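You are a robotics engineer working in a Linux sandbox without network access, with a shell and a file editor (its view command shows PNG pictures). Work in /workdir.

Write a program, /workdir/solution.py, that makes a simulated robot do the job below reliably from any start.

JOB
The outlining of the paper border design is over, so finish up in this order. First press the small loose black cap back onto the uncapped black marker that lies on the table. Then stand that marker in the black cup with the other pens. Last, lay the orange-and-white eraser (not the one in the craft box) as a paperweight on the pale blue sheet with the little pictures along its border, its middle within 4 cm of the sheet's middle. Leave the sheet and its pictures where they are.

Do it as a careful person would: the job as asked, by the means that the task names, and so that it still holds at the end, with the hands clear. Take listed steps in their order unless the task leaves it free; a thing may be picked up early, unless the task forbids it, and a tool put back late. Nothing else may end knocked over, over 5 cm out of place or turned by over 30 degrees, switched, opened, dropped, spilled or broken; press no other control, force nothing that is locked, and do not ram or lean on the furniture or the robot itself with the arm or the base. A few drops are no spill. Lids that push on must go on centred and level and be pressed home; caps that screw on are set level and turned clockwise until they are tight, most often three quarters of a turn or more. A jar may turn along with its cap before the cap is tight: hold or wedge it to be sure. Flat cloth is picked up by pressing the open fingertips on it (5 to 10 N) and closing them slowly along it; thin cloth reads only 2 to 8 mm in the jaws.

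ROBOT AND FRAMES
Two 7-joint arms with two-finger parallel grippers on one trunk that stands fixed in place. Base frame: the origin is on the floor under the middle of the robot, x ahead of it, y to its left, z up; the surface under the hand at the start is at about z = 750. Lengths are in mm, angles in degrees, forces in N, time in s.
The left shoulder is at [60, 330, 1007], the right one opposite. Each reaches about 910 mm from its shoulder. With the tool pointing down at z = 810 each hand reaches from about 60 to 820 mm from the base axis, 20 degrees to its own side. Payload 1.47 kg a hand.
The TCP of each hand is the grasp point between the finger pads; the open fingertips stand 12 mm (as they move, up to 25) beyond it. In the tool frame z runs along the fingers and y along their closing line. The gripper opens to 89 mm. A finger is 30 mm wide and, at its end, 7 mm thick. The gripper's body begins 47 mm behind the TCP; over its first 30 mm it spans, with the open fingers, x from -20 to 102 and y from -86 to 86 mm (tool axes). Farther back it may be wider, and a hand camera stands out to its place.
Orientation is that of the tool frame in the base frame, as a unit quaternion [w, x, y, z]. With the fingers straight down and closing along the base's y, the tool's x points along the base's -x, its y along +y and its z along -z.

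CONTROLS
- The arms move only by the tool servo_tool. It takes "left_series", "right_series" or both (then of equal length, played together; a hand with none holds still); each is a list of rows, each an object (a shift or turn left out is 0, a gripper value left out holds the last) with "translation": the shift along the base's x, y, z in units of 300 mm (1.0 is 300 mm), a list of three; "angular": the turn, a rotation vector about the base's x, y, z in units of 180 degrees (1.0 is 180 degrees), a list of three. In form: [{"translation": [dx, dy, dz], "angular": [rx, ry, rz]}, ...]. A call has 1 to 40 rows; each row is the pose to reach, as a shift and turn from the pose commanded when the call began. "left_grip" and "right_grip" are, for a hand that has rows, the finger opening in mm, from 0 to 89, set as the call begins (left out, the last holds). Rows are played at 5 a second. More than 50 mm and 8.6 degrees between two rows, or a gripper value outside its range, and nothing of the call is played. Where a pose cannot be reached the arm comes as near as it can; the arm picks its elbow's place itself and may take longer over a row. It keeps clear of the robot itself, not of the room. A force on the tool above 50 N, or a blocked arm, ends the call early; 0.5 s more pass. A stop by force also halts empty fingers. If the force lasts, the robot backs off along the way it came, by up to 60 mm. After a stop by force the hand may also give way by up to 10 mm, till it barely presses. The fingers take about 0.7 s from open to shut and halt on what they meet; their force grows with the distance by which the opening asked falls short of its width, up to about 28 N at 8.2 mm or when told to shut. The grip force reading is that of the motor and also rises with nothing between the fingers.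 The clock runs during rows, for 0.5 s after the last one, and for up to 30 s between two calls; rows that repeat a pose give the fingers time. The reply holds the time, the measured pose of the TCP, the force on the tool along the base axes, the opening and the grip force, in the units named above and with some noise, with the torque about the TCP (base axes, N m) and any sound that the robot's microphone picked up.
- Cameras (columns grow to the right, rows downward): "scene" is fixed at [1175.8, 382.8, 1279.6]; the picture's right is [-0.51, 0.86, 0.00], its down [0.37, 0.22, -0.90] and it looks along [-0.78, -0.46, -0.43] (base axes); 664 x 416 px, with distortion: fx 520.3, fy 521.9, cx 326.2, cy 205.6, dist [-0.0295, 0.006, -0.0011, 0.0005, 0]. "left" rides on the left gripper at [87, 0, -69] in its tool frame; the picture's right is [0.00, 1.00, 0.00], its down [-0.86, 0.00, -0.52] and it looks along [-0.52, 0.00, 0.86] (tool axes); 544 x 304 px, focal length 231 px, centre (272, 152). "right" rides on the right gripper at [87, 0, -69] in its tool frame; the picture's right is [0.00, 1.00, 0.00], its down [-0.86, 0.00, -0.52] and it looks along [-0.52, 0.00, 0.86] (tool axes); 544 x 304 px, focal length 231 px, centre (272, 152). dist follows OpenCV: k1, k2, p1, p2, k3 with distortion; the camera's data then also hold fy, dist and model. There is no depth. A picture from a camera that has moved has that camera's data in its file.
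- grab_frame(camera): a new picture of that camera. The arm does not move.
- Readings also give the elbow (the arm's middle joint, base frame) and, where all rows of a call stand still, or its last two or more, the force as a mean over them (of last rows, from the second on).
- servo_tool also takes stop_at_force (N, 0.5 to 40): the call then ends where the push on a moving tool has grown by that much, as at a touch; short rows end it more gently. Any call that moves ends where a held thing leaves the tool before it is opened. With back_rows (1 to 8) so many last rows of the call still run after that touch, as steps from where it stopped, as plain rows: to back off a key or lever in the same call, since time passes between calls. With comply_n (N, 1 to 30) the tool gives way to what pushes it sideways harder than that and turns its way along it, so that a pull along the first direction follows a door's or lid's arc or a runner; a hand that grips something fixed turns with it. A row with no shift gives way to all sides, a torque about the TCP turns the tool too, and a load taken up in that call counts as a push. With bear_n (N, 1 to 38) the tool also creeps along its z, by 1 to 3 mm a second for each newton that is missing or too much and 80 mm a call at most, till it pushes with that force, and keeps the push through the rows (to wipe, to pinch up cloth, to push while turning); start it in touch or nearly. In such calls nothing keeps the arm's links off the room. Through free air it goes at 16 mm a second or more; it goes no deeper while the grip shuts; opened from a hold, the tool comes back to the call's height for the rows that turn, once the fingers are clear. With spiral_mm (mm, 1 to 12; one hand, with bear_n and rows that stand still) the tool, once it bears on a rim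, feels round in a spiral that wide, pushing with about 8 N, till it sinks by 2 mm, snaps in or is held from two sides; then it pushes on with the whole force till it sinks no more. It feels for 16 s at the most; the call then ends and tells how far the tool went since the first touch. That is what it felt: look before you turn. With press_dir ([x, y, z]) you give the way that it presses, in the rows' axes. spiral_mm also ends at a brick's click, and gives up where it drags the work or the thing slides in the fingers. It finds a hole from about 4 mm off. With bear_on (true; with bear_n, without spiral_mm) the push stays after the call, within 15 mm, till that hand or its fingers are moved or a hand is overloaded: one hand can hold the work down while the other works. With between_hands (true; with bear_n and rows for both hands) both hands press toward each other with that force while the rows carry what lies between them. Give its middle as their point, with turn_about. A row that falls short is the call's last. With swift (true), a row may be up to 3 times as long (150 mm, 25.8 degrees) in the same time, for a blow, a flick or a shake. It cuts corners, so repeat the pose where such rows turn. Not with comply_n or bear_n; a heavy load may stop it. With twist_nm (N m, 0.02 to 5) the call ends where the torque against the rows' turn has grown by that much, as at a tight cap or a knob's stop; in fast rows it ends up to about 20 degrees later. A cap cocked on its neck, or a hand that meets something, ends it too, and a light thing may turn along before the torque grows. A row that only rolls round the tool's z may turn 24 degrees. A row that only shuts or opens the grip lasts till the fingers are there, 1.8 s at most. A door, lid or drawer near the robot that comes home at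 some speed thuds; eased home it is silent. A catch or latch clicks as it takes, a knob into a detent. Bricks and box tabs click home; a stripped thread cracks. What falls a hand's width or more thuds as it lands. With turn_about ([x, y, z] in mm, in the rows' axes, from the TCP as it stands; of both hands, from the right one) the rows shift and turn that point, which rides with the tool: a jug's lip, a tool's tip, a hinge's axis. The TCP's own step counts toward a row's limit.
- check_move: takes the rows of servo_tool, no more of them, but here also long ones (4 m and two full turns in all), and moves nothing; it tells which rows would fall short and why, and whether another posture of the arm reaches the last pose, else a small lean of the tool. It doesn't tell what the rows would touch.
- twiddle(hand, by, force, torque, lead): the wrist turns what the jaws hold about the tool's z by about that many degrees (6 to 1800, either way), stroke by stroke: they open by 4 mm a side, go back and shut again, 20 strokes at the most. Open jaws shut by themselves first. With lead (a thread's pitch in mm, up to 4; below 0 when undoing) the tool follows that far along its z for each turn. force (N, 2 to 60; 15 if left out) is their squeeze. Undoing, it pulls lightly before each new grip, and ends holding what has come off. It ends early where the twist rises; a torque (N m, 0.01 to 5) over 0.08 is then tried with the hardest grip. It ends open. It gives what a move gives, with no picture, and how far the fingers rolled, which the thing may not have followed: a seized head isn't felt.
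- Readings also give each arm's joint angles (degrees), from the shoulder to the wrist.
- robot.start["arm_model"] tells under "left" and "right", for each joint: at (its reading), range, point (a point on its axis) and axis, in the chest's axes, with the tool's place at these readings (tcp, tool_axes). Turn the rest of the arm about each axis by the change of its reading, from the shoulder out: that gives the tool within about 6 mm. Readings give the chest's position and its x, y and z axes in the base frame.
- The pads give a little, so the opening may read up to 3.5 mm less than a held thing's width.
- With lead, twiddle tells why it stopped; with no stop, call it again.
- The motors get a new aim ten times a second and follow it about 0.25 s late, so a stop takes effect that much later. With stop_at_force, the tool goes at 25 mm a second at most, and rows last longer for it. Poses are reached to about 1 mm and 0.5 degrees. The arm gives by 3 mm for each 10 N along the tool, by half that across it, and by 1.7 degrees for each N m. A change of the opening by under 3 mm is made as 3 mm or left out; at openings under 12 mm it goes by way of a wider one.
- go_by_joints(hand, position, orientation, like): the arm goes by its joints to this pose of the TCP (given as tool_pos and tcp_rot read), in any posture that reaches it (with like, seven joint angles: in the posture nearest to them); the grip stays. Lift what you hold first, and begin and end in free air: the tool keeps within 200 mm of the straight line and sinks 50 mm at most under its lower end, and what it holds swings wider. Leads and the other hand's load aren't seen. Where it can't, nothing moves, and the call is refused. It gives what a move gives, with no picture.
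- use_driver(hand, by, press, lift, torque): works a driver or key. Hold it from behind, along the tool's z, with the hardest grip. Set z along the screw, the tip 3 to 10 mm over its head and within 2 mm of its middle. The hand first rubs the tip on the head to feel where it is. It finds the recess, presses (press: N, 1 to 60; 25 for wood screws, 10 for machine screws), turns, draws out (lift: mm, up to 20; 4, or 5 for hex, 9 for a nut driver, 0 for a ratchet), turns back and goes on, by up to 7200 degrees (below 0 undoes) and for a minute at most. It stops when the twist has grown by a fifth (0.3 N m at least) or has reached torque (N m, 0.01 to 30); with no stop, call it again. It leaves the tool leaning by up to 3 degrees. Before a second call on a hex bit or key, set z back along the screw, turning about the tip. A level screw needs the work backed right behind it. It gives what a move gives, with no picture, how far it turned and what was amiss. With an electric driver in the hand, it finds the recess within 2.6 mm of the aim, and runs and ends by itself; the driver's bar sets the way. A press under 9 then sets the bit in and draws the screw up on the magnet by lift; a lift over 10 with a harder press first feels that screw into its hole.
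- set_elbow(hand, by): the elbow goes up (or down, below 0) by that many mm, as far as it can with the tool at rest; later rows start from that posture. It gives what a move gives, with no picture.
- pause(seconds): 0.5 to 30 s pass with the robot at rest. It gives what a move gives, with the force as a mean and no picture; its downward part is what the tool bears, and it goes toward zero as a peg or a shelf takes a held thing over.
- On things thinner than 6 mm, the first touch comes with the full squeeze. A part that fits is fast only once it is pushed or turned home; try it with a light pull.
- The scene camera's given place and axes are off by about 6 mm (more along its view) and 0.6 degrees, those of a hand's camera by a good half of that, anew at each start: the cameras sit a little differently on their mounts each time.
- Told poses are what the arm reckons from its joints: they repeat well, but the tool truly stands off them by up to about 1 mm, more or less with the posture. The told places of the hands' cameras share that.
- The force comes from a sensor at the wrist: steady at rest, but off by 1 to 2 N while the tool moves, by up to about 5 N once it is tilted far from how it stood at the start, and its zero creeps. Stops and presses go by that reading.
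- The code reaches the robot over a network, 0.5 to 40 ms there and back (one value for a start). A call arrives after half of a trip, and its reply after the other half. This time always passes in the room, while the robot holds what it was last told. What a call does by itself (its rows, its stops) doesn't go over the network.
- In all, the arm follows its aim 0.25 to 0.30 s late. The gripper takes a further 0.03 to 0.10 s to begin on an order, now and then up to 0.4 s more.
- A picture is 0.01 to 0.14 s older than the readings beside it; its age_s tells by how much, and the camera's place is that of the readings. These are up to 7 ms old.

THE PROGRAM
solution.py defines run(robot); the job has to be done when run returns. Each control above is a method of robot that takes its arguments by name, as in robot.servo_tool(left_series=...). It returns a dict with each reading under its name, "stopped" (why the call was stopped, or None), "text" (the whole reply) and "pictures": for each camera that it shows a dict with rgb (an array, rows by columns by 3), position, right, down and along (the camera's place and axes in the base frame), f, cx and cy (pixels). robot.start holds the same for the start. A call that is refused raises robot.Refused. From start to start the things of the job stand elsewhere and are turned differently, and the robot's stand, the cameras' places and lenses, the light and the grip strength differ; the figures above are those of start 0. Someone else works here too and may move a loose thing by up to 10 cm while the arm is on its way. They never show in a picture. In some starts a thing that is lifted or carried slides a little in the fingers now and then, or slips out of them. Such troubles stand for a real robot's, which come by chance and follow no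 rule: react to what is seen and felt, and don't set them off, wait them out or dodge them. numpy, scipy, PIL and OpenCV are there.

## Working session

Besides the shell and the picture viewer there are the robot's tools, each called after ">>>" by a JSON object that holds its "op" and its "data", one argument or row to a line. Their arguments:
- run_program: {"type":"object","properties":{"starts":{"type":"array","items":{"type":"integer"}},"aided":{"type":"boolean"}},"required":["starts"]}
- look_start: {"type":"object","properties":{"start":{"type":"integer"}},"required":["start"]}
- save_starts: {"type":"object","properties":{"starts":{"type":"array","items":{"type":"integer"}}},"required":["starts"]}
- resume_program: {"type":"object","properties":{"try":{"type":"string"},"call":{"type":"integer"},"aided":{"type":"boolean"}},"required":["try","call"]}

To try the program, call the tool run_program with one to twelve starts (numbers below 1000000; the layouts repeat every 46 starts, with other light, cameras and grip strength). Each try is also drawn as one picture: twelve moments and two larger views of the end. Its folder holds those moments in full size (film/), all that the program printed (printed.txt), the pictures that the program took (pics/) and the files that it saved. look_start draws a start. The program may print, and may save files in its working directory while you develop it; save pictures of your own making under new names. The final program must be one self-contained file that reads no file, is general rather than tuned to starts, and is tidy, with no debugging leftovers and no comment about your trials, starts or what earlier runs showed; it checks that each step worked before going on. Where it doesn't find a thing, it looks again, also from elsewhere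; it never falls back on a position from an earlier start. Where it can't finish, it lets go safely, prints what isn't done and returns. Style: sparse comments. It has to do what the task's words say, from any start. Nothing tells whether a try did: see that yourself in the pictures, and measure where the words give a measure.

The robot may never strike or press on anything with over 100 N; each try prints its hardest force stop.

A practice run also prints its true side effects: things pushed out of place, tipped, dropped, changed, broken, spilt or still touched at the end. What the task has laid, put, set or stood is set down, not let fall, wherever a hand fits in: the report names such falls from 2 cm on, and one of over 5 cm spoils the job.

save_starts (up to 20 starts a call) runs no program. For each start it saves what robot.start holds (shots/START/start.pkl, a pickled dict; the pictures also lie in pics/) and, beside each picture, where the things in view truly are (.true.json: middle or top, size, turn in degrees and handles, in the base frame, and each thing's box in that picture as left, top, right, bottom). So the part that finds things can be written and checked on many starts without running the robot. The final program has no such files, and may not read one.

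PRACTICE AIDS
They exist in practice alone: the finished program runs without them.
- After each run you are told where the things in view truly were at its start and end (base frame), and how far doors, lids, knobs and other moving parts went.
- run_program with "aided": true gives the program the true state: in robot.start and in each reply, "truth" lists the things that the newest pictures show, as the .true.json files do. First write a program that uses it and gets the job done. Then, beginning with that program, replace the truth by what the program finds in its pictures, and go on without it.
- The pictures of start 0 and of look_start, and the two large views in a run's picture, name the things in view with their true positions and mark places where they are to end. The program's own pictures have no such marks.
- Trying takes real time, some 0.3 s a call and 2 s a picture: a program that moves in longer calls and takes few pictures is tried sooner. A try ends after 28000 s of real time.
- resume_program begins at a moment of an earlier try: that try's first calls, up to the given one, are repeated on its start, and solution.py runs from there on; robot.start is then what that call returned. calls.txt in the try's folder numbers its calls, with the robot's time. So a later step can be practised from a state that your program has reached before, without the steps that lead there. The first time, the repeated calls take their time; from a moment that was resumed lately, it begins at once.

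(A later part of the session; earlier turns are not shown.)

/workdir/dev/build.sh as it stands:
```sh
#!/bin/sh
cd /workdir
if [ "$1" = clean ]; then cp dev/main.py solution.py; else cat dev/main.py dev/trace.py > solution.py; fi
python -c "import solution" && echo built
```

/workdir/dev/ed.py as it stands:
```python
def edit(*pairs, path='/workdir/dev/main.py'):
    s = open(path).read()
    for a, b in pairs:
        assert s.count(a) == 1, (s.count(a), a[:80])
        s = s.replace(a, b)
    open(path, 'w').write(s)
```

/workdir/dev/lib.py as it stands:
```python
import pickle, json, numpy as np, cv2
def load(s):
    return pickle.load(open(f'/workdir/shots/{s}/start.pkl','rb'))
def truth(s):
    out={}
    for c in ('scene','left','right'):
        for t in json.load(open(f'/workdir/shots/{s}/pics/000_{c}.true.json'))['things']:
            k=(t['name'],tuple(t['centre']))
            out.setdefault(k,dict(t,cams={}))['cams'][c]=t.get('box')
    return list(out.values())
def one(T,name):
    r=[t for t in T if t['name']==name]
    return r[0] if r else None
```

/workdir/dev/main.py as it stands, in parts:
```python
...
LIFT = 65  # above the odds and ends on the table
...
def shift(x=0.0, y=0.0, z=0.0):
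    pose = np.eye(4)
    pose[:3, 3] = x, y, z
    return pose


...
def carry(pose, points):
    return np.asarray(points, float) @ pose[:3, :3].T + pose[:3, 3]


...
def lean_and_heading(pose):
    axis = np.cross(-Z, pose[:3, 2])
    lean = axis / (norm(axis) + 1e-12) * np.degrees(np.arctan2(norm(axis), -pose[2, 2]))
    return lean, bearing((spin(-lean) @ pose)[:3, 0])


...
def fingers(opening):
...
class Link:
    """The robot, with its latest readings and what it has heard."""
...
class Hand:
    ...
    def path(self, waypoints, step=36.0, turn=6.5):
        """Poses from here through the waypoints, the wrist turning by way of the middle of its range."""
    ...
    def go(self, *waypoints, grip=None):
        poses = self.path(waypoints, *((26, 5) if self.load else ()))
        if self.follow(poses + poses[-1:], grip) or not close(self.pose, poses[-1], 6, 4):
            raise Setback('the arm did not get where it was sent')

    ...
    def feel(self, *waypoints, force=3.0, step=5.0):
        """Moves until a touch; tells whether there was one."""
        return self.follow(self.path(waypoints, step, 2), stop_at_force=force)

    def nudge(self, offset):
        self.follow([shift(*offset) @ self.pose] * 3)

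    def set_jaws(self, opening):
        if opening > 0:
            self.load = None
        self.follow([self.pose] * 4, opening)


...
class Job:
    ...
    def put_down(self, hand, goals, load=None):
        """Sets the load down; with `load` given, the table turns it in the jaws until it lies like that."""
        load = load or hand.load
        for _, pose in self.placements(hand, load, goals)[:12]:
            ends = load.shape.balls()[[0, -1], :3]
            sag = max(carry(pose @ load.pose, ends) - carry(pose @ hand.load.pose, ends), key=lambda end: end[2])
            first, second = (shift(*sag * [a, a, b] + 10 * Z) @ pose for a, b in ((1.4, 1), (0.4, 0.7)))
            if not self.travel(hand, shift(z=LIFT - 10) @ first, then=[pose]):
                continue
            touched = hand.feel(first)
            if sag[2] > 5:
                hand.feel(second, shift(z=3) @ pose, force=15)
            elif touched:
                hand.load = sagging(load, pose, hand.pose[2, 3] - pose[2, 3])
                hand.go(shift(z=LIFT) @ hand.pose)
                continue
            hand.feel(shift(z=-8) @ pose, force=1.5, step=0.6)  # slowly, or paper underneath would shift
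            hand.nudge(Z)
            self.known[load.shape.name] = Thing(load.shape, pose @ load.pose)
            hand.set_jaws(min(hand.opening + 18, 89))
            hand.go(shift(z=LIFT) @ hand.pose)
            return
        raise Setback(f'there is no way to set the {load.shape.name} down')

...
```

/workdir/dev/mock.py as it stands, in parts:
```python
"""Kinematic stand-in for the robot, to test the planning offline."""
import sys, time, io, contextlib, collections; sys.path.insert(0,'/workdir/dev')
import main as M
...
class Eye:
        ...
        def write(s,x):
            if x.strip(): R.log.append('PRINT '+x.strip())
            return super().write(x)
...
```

View /workdir/runs/046_start22035/film.png

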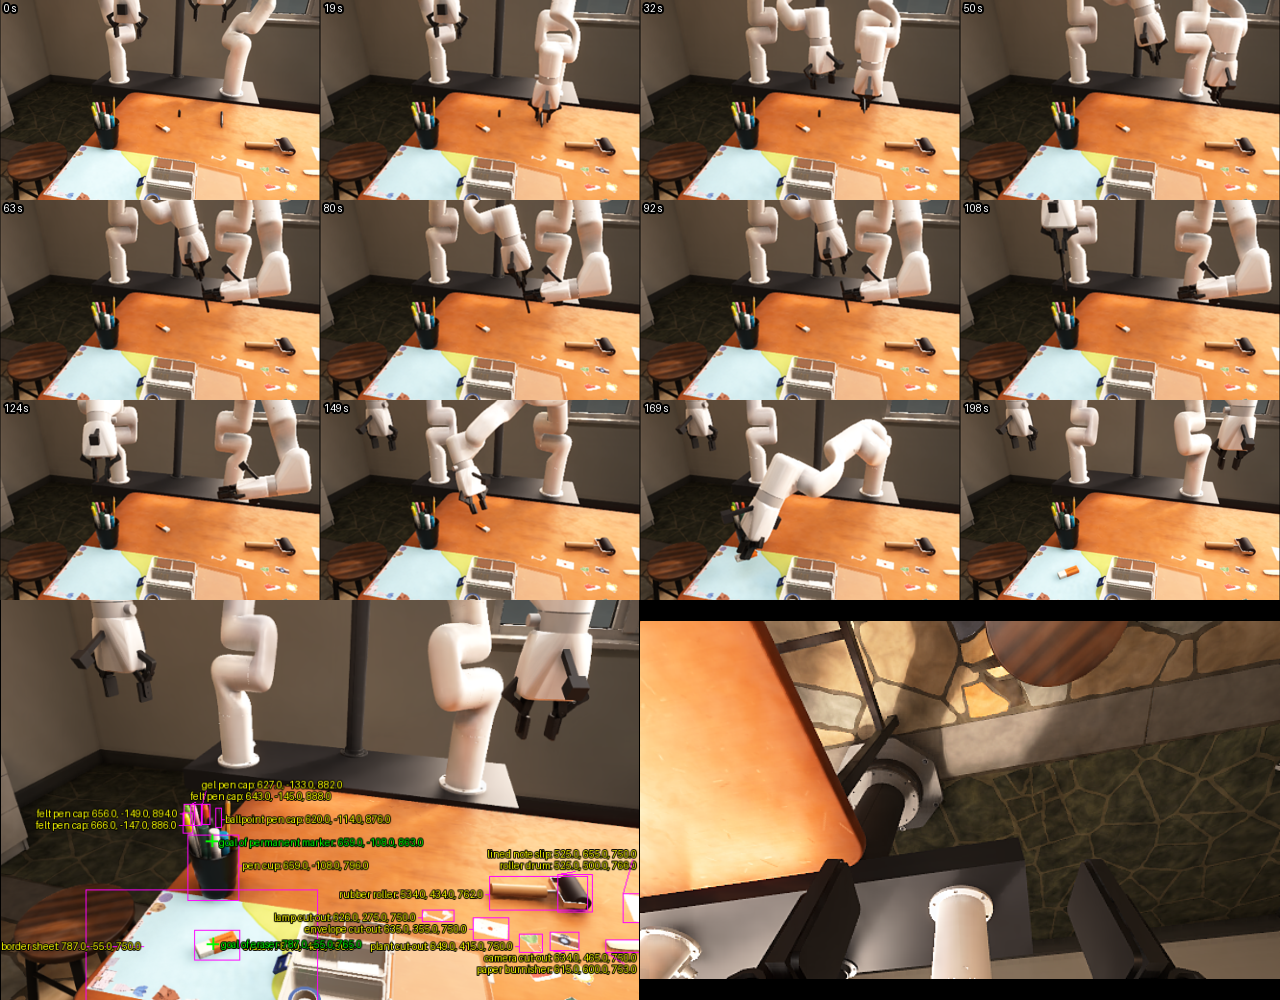

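View /workdir/runs/046_start27046/film.png

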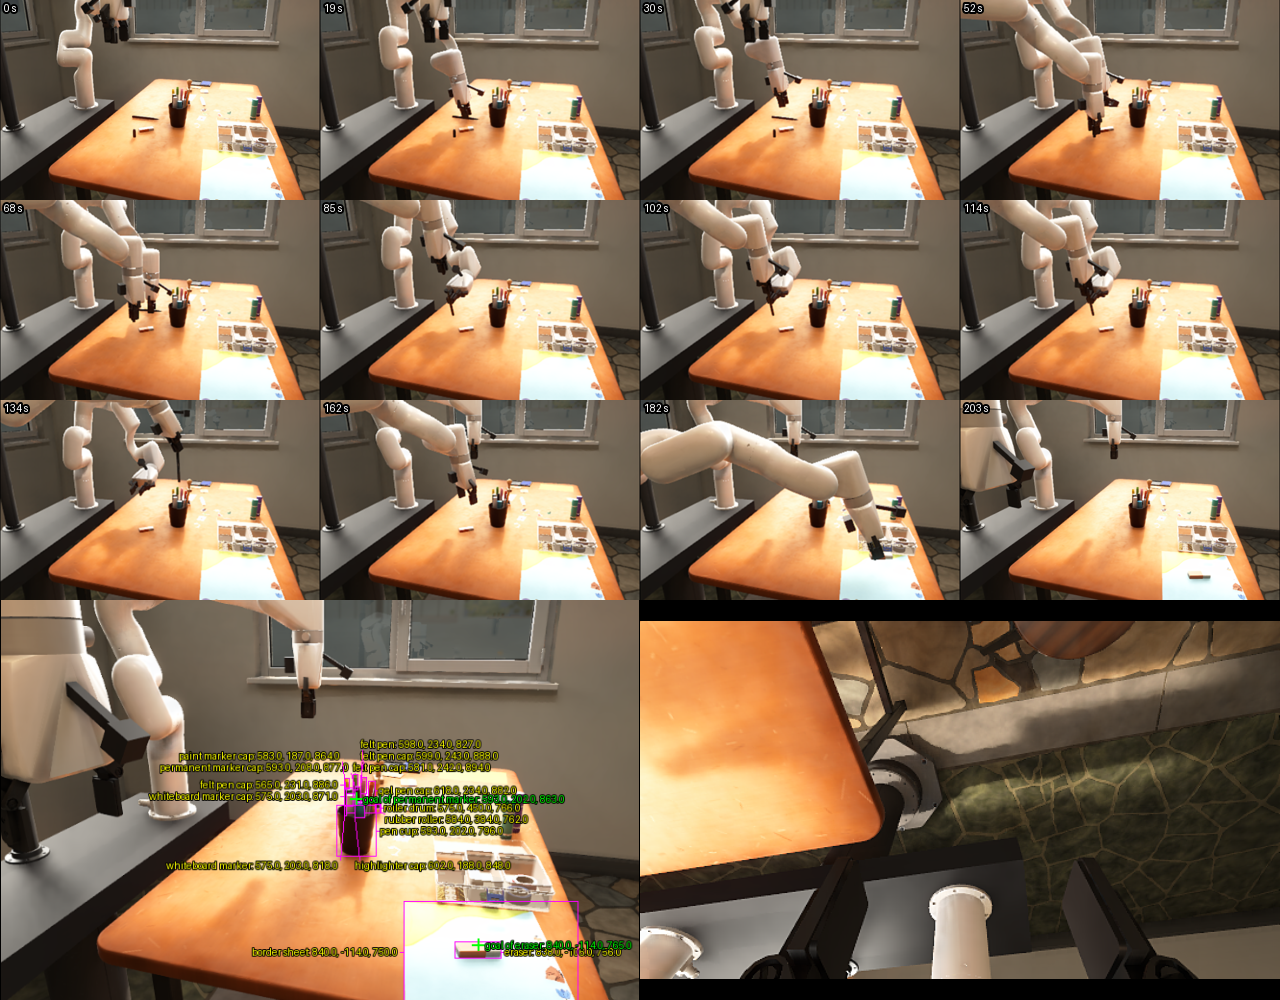

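```bash
cd /workdir && tail -32 runs/046_start27046/calls.txt | cut -c1-160; ls runs/046_start27046/pics runs/046_start22035/pics | grep png | tr '\n' ' '; cat dev/probe.py
```

```text
118 152.7 s check_move
119 159.1 s servo_tool
120 159.1 s check_move
121 162.0 s servo_tool
122 162.0 s grab_frame
123 164.2 s check_move
124 166.0 s servo_tool
125 166.0 s grab_frame
126 167.7 s servo_tool
127 170.8 s servo_tool
128 173.4 s servo_tool
129 174.5 s servo_tool
130 174.5 s grab_frame
131 176.3 s servo_tool
132 177.7 s servo_tool
133 177.9 s check_move
134 182.1 s servo_tool
135 185.1 s servo_tool
136 189.6 s servo_tool
137 190.7 s servo_tool
138 192.3 s servo_tool
139 193.4 s servo_tool
140 193.5 s check_move
141 195.0 s servo_tool
142 195.0 s grab_frame
143 195.7 s check_move
144 197.1 s servo_tool
145 197.1 s grab_frame
146 198.4 s check_move
147 199.4 s servo_tool
148 199.4 s check_move
149 203.0 s servo_tool
000_left.png 000_right.png 000_scene.png 006_left.png 009_left.png 015_left.png 023_right.png 029_right.png 034_right.png 045_left.png 046_right.png 049_left.png 051_left.png 054_left.png 085_left.png 086_right.png 099_right.png 102_right.png 114_right.png 117_right.png 121_right.png 129_left.png 135_left.png 154_right.png 157_right.png 000_left.png 000_right.png 000_scene.png 006_left.png 009_left.png 015_left.png 021_left.png 024_left.png 031_left.png 037_right.png 040_right.png 045_right.png 053_left.png 056_left.png 063_left.png 073_left.png 074_right.png 077_left.png 079_left.png 108_left.png 109_right.png 122_right.png 125_right.png 136_right.png 140_right.png 146_right.png 149_right.png 155_right.png 169_right.png 172_right.png 
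_run2 = run
def run(robot):
    robot.start['pictures'] = {s: robot.grab_frame(camera=s)['pictures'][s] for s in ('left', 'right')}
    _run2(robot)
```

```bash
cd /workdir && python3 - <<'E'
import cv2,numpy as np
a=[cv2.imread(f'/workdir/runs/046_start22035/pics/{n}_right.png') for n in ('102','114')]
b=[cv2.imread(f'/workdir/runs/046_start27046/pics/{n}_right.png') for n in ('140','169')]
cv2.imwrite('/workdir/pics/g.png',np.vstack([np.hstack(a),np.hstack(b)]))
E
cp solution.py dev/solution_good.py
cat > /tmp/probe.py <<'E'

def _probe(robot):
    np.set_printoptions(suppress=True, precision=1, linewidth=200)
    robot.start['pictures'] = {s: robot.grab_frame(camera=s)['pictures'][s] for s in ('left', 'right')}
    link = Link(robot); hand = link.hands[1]
    def tell(what):
        r = robot.grab_frame(camera='scene'); T = {t['name']: t for t in r['truth']['things']} if isinstance(r['truth'], dict) else {t['name']: t for t in r['truth']}
        tips = carry(hand.pose, np.vstack(fingers(hand.opening)))[:, 2].min()
        print(what, hand.pose[:3, 3], lean_and_heading(hand.pose), 'F', hand.force, 'open', hand.opening, 'tips z %.1f' % tips, 'sheet', T['border sheet']['own_corners'][3], 'eraser', {k: v for k, v in T.get('eraser', {}).items() if k in ('centre', 'yaw', 'tilt', 'foot_top_z')}, link.readings['stopped'])
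    pose = shift(z=-65) @ hand.pose
    tell('above')
    hand.feel(shift(z=10) @ pose); tell('first')
    hand.feel(shift(z=-8) @ pose, force=1.5, step=0.6); tell('touch')
    hand.nudge(Z); tell('nudge')
    hand.set_jaws(min(hand.opening + 18, 89)); tell('open')
    hand.go(shift(z=LIFT) @ hand.pose); tell('up')
run = _probe
E
cat dev/main.py /tmp/probe.py > solution.py
```

```text
(no output)
```

View /workdir/pics/g.png

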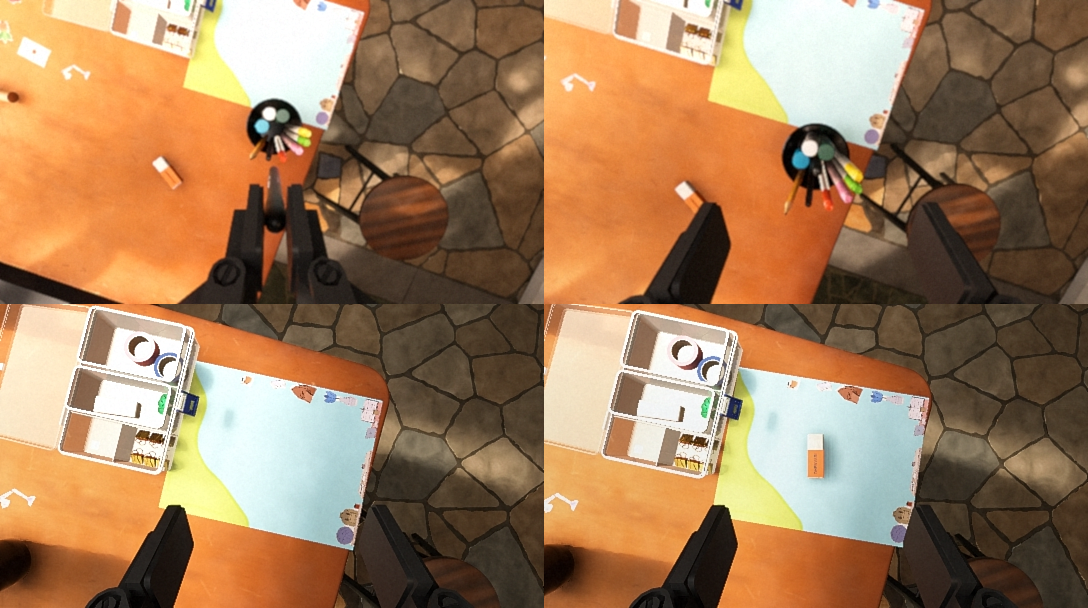

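>>> {"op": "resume_program", "data": {
  "try": "046_start27046",
  "call": 134,
  "aided": true
}}

```text
start 27046: the program ran to its end; ended at 194 s after 13 calls; force stops 0; side effects: none; picture: runs/047_start27046/film.png
truly, at the start (base frame, mm): permanent marker middle [437.0, 230.0, 756.0], turned 90.0 degrees; pen cup middle [593.0, 202.0, 796.0], turned 3.0 degrees; eraser middle [477.0, 115.0, 756.0], turned 35.0 degrees; border sheet middle [837.0, -105.0, 750.0], its own corners [[954.0, -237.0, 750.0], [935.0, 41.0, 750.0], [720.0, 27.0, 750.0], [739.0, -252.0, 750.0]], 100% lying open; felt pen cap middle [565.0, 231.0, 886.0], turned -128.0 degrees; felt pen cap middle [581.0, 242.0, 894.0], turned -178.0 degrees; whiteboard marker cap middle [575.0, 203.0, 871.0], turned -59.0 degrees; paint marker cap middle [583.0, 187.0, 864.0], turned 37.0 degrees; felt pen cap middle [599.0, 243.0, 888.0], turned 132.0 degrees; gel pen cap middle [618.0, 234.0, 882.0], turned 85.0 degrees; highlighter cap middle [602.0, 188.0, 848.0], turned 152.0 degrees; ballpoint pen cap middle [629.0, 220.0, 876.0], turned 40.0 degrees; felt pen middle [570.0, 224.0, 826.0], turned -128.0 degrees; felt pen middle [583.0, 233.0, 830.0], turned -178.0 degrees; whiteboard marker middle [575.0, 203.0, 818.0], turned -59.0 degrees; permanent marker cap middle [450.0, 50.0, 767.0], turned 90.0 degrees
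truly, at the end (base frame, mm): pen cup middle [593.0, 202.0, 796.0], turned 3.0 degrees; eraser middle [837.0, -106.0, 756.0], turned 15.0 degrees; border sheet middle [837.0, -105.0, 750.0], its own corners [[954.0, -237.0, 750.0], [935.0, 41.0, 750.0], [720.0, 27.0, 750.0], [739.0, -252.0, 750.0]], 100% lying open; box latch middle [867.0, 14.0, 779.0], turned to 128.0 degrees (shut 0.0, open 128.0); jacket cut-out middle [935.0, -125.0, 751.0], its own corners [[945.0, -143.0, 751.0], [941.0, -108.0, 750.0], [923.0, -120.0, 750.0], [920.0, -138.0, 752.0]], 100% lying open; book cut-out middle [936.0, -86.0, 751.0], its own corners [[944.0, -93.0, 751.0], [937.0, -75.0, 750.0], [927.0, -83.0, 750.0], [933.0, -99.0, 751.0]], 100% lying open; coffee cup cut-out middle [928.0, -43.0, 751.0], its own corners [[939.0, -50.0, 751.0], [934.0, -36.0, 751.0], [921.0, -35.0, 751.0], [919.0, -49.0, 751.0]], 100% lying open; desk cut-out middle [845.0, -240.0, 751.0], its own corners [[881.0, -242.0, 750.0], [874.0, -234.0, 751.0], [820.0, -237.0, 751.0], [811.0, -247.0, 750.0]], 100% lying open; backpack cut-out middle [772.0, -237.0, 751.0], its own corners [[803.0, -248.0, 750.0], [784.0, -221.0, 751.0], [749.0, -225.0, 751.0], [744.0, -252.0, 751.0]], 100% lying open; tulip vase cut-out middle [939.0, -176.0, 751.0], its own corners [[948.0, -197.0, 751.0], [946.0, -157.0, 750.0], [929.0, -159.0, 752.0], [934.0, -198.0, 750.0]], 100% lying open; binder clip jaw middle [815.0, 37.0, 760.0], turned to -0.0 degrees (shut 0.0, open 35.0); binder clip middle [810.0, 37.0, 758.0], turned 3.0 degrees; binder clip jaw middle [780.0, 35.0, 760.0], turned to -0.0 degrees (shut 0.0, open 35.0); binder clip middle [784.0, 36.0, 758.0], turned -175.0 degrees; button middle [854.0, 42.0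, 762.0], turned 80.0 degrees; button middle [869.0, 43.0, 765.0], turned -20.0 degrees
truly, parts that move: roller drum turns from 0 (shut) to 360 (open) degrees: 0.6 at the start, 0.6 to 0.6 on the way, 0.6 at the end; box latch turns from 0 (shut) to 128 (open) degrees: 128 at the start, 128 to 128 on the way, 128 at the end; binder clip jaw turns from 0 (shut) to 35 (open) degrees: -0 at the start, -0 to -0 on the way, -0 at the end; binder clip jaw turns from 0 (shut) to 35 (open) degrees: -0 at the start, -0 to -0 on the way, -0 at the end
above [ 818.6 -111.5  844.8] (array([  5.9, -21.3,   0. ]), np.float64(15.220142760409182)) F [-0.4  0.1 -0.3] open 21.8 tips z 816.3 sheet [739.0, -252.0, 750.0] eraser {'centre': [837.0, -106.0, 821.0], 'yaw': 15.0, 'tilt': 0, 'foot_top_z': [815.0, 827.0]} None
first [ 818.5 -111.3  789.9] (array([  5.9, -21.3,   0. ]), np.float64(15.220142760409182)) F [-0.5  0.  -0.6] open 21.8 tips z 761.4 sheet [739.0, -252.0, 750.0] eraser {'centre': [837.0, -106.0, 766.0], 'yaw': 15.0, 'tilt': 0, 'foot_top_z': [760.0, 772.0]} None
touch [ 819.1 -111.4  780.3] (array([  5.9, -21.3,   0. ]), np.float64(15.220142760409182)) F [-0.8  0.2  0.6] open 21.8 tips z 751.8 sheet [739.0, -252.0, 750.0] eraser {'centre': [837.0, -106.0, 756.0], 'yaw': 15.0, 'tilt': 0, 'foot_top_z': [750.0, 762.0]} stopped in row 19 (right hand): the force on the tool changed by as much as was asked; the commanded pose now lies on the row's line, as far along as the tool got
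nudge [ 818.9 -111.4  780.9] (array([  5.9, -21.3,   0. ]), np.float64(15.220142760409182)) F [-0.8  0.2 -0.2] open 21.8 tips z 752.4 sheet [739.0, -252.0, 750.0] eraser {'centre': [837.0, -106.0, 757.0], 'yaw': 15.0, 'tilt': 0, 'foot_top_z': [751.0, 763.0]} None
open [ 818.9 -111.5  780.9] (array([  5.9, -21.3,   0. ]), np.float64(15.220142760409182)) F [-0.8  0.3 -0.1] open 40.0 tips z 753.4 sheet [739.0, -252.0, 750.0] eraser {'centre': [837.0, -106.0, 756.0], 'yaw': 15.0, 'tilt': 0, 'foot_top_z': [750.0, 762.0]} None
up [ 818.9 -111.5  845.9] (array([  5.9, -21.3,   0. ]), np.float64(15.220142760409182)) F [-0.2  0.   0.3] open 40.0 tips z 818.4 sheet [739.0, -252.0, 750.0] eraser {'centre': [837.0, -106.0, 756.0], 'yaw': 15.0, 'tilt': 0, 'foot_top_z': [750.0, 762.0]} None
```

```bash
cd /workdir && cp dev/solution_good.py solution.py
```

```text
(no output)
```

```bash
cd /workdir && python3 - <<'E'
import cv2,numpy as np
a=cv2.imread('/workdir/runs/046_start22035/pics/102_right.png')[85:185,225:325]; b=cv2.imread('/workdir/runs/046_start22035/pics/114_right.png')[112:222,220:330]
f=lambda i: cv2.resize((255*(i/255.)**0.55).astype(np.uint8),(450,450),interpolation=cv2.INTER_CUBIC)
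cv2.imwrite('/workdir/pics/g.png',np.hstack([f(a),f(b)]))
s=open('/tmp/probe.py').read()
i=s.index("    pose = shift(z=-65)"); j=s.index("    hand.nudge(Z)")
open('/tmp/probe2.py','w').write(s[:i]+"    tell('touched')\n"+s[j:])
E
cat dev/main.py /tmp/probe2.py > solution.py
```

```text
(no output)
```

View /workdir/pics/g.png

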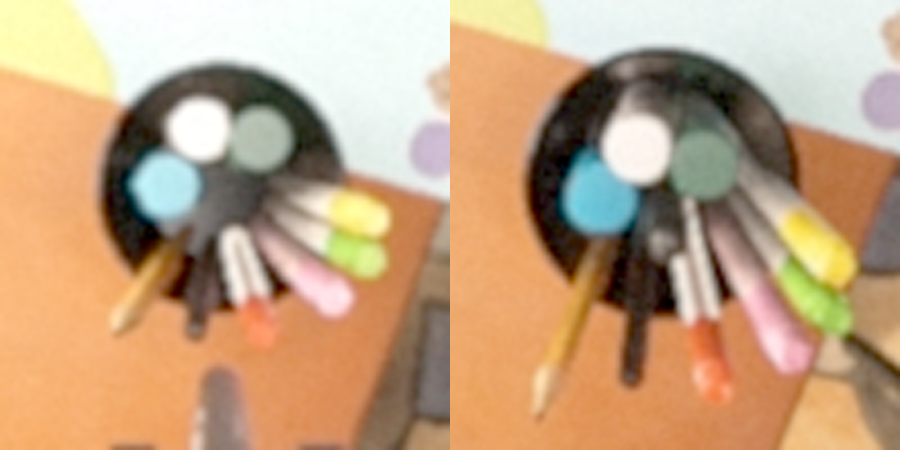

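>>> {"op": "resume_program", "data": {
  "try": "046_start27046",
  "call": 136,
  "aided": true
}}

```text
start 27046: the program ran to its end; ended at 194 s after 9 calls; force stops 0; side effects: none; picture: runs/048_start27046/film.png
truly, at the start (base frame, mm): permanent marker middle [437.0, 230.0, 756.0], turned 90.0 degrees; pen cup middle [593.0, 202.0, 796.0], turned 3.0 degrees; eraser middle [477.0, 115.0, 756.0], turned 35.0 degrees; border sheet middle [837.0, -105.0, 750.0], its own corners [[954.0, -237.0, 750.0], [935.0, 41.0, 750.0], [720.0, 27.0, 750.0], [739.0, -252.0, 750.0]], 100% lying open; felt pen cap middle [565.0, 231.0, 886.0], turned -128.0 degrees; felt pen cap middle [581.0, 242.0, 894.0], turned -178.0 degrees; whiteboard marker cap middle [575.0, 203.0, 871.0], turned -59.0 degrees; paint marker cap middle [583.0, 187.0, 864.0], turned 37.0 degrees; felt pen cap middle [599.0, 243.0, 888.0], turned 132.0 degrees; gel pen cap middle [618.0, 234.0, 882.0], turned 85.0 degrees; highlighter cap middle [602.0, 188.0, 848.0], turned 152.0 degrees; ballpoint pen cap middle [629.0, 220.0, 876.0], turned 40.0 degrees; felt pen middle [570.0, 224.0, 826.0], turned -128.0 degrees; felt pen middle [583.0, 233.0, 830.0], turned -178.0 degrees; whiteboard marker middle [575.0, 203.0, 818.0], turned -59.0 degrees; permanent marker cap middle [450.0, 50.0, 767.0], turned 90.0 degrees
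truly, at the end (base frame, mm): pen cup middle [593.0, 202.0, 796.0], turned 3.0 degrees; eraser middle [837.0, -106.0, 756.0], turned 15.0 degrees; border sheet middle [840.0, -114.0, 750.0], its own corners [[963.0, -241.0, 750.0], [932.0, 36.0, 750.0], [717.0, 12.0, 750.0], [749.0, -265.0, 750.0]], 100% lying open; box latch middle [867.0, 14.0, 779.0], turned to 128.0 degrees (shut 0.0, open 128.0); book cut-out middle [938.0, -90.0, 751.0], its own corners [[947.0, -96.0, 751.0], [939.0, -79.0, 750.0], [929.0, -87.0, 750.0], [935.0, -103.0, 751.0]], 100% lying open; jacket cut-out middle [939.0, -129.0, 751.0], its own corners [[950.0, -146.0, 751.0], [944.0, -112.0, 750.0], [927.0, -124.0, 750.0], [925.0, -143.0, 752.0]], 100% lying open; coffee cup cut-out middle [928.0, -48.0, 751.0], its own corners [[939.0, -54.0, 751.0], [934.0, -40.0, 751.0], [921.0, -39.0, 751.0], [920.0, -54.0, 751.0]], 100% lying open; desk cut-out middle [855.0, -248.0, 751.0], its own corners [[891.0, -249.0, 750.0], [884.0, -241.0, 751.0], [829.0, -247.0, 751.0], [821.0, -257.0, 750.0]], 100% lying open; binder clip jaw middle [815.0, 37.0, 760.0], turned to -0.0 degrees (shut 0.0, open 35.0); backpack cut-out middle [782.0, -248.0, 751.0], its own corners [[814.0, -258.0, 750.0], [793.0, -232.0, 751.0], [758.0, -238.0, 751.0], [755.0, -265.0, 750.0]], 100% lying open; tulip vase cut-out middle [946.0, -180.0, 751.0], its own corners [[955.0, -200.0, 751.0], [952.0, -160.0, 750.0], [935.0, -164.0, 752.0], [942.0, -202.0, 750.0]], 100% lying open; binder clip middle [810.0, 37.0, 758.0], turned 3.0 degrees; binder clip jaw middle [780.0, 35.0, 760.0], turned to -0.0 degrees (shut 0.0, open 35.0); binder clip middle [784.0, 36.0, 758.0], turned -175.0 degrees; button middle [854.0, 42.0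, 762.0], turned 80.0 degrees; button middle [869.0, 43.0, 765.0], turned -20.0 degrees
truly, parts that move: box latch turns from 0 (shut) to 128 (open) degrees: 128 at the start, 128 to 128 on the way, 128 at the end; binder clip jaw turns from 0 (shut) to 35 (open) degrees: -0 at the start, -0 to -0 on the way, -0 at the end; binder clip jaw turns from 0 (shut) to 35 (open) degrees: -0 at the start, -0 to -0 on the way, -0 at the end; binder clip jaw turns from 0 (shut) to 35 (open) degrees: -0 at the start, -0 to -0 on the way, -0 at the end; binder clip jaw turns from 0 (shut) to 35 (open) degrees: -0 at the start, -0 to -0 on the way, -0 at the end
touched [ 819.9 -111.4  780.1] (array([  5.7, -21.4,   0. ]), np.float64(14.75707168534764)) F [-0.7  0.6  0.6] open 21.8 tips z 751.6 sheet [748.0, -264.0, 750.0] eraser {'centre': [838.0, -106.0, 756.0], 'yaw': 15.0, 'tilt': 0, 'foot_top_z': [750.0, 762.0]} stopped in row 20 (right hand): the force on the tool changed by as much as was asked; the commanded pose now lies on the row's line, as far along as the tool got
nudge [ 819.  -110.6  781.3] (array([  5.6, -21.5,   0. ]), np.float64(14.98866876595413)) F [-0.5  0.  -0.4] open 21.8 tips z 752.8 sheet [749.0, -265.0, 750.0] eraser {'centre': [838.0, -106.0, 757.0], 'yaw': 15.0, 'tilt': 0, 'foot_top_z': [752.0, 763.0]} None
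open [ 819.2 -111.8  781.2] (array([  5.6, -21.5,   0. ]), np.float64(14.98866876595413)) F [-0.5  0.  -0.2] open 40.0 tips z 753.7 sheet [749.0, -265.0, 750.0] eraser {'centre': [837.0, -106.0, 756.0], 'yaw': 15.0, 'tilt': 0, 'foot_top_z': [750.0, 762.0]} None
up [ 818.9 -111.6  846.6] (array([  5.6, -21.5,   0. ]), np.float64(14.98866876595413)) F [-0.2 -0.1  0. ] open 40.0 tips z 819.1 sheet [749.0, -265.0, 750.0] eraser {'centre': [837.0, -106.0, 756.0], 'yaw': 15.0, 'tilt': 0, 'foot_top_z': [750.0, 762.0]} None
```

```bash
cd /workdir && cp dev/solution_good.py solution.py
```

```text
(no output)
```

```bash
cd /workdir && python3 - <<'E'
import sys; sys.path.insert(0,'/workdir/dev')
from ed import edit
edit(('''            hand.feel(shift(z=-8) @ pose, force=1.5, step=0.6)  # slowly, or paper underneath would shift
            hand.nudge(Z)
''','''            last = 2.2 if load.shape.name == 'eraser' else -8  # pressing it on paper could shift the sheet
            if hand.feel(shift(z=last) @ pose, force=1.5, step=0.6):
                hand.nudge(Z)
'''))
E
awk 'length>120' dev/main.py; (OMP_NUM_THREADS=1 timeout 300 python3 dev/mock.py "range(2,46,8)" "[3]" 0.0003 0.1 | tail -1 | cut -c1-250); sh dev/build.sh clean; python3 -c "print([(n,n%46) for n in (28002,29030,30004,31014,32025,33038,34049,35013,36028,37041,38005,39020)])"
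```

```text
6 of 6 {'q3': 75, 'q5': 75, 'q7': 164, 'dev': 42, 'short': 0, 'noroute': 0} [('eraser slipped out of fingers.', 6), ('marker slipped out of fingers.', 1), ('marker had to be moved to a better place first.', 1)]
built
[(28002, 34), (29030, 4), (30004, 12), (31014, 10), (32025, 9), (33038, 10), (34049, 9), (35013, 7), (36028, 10), (37041, 11), (38005, 9), (39020, 12)]
```

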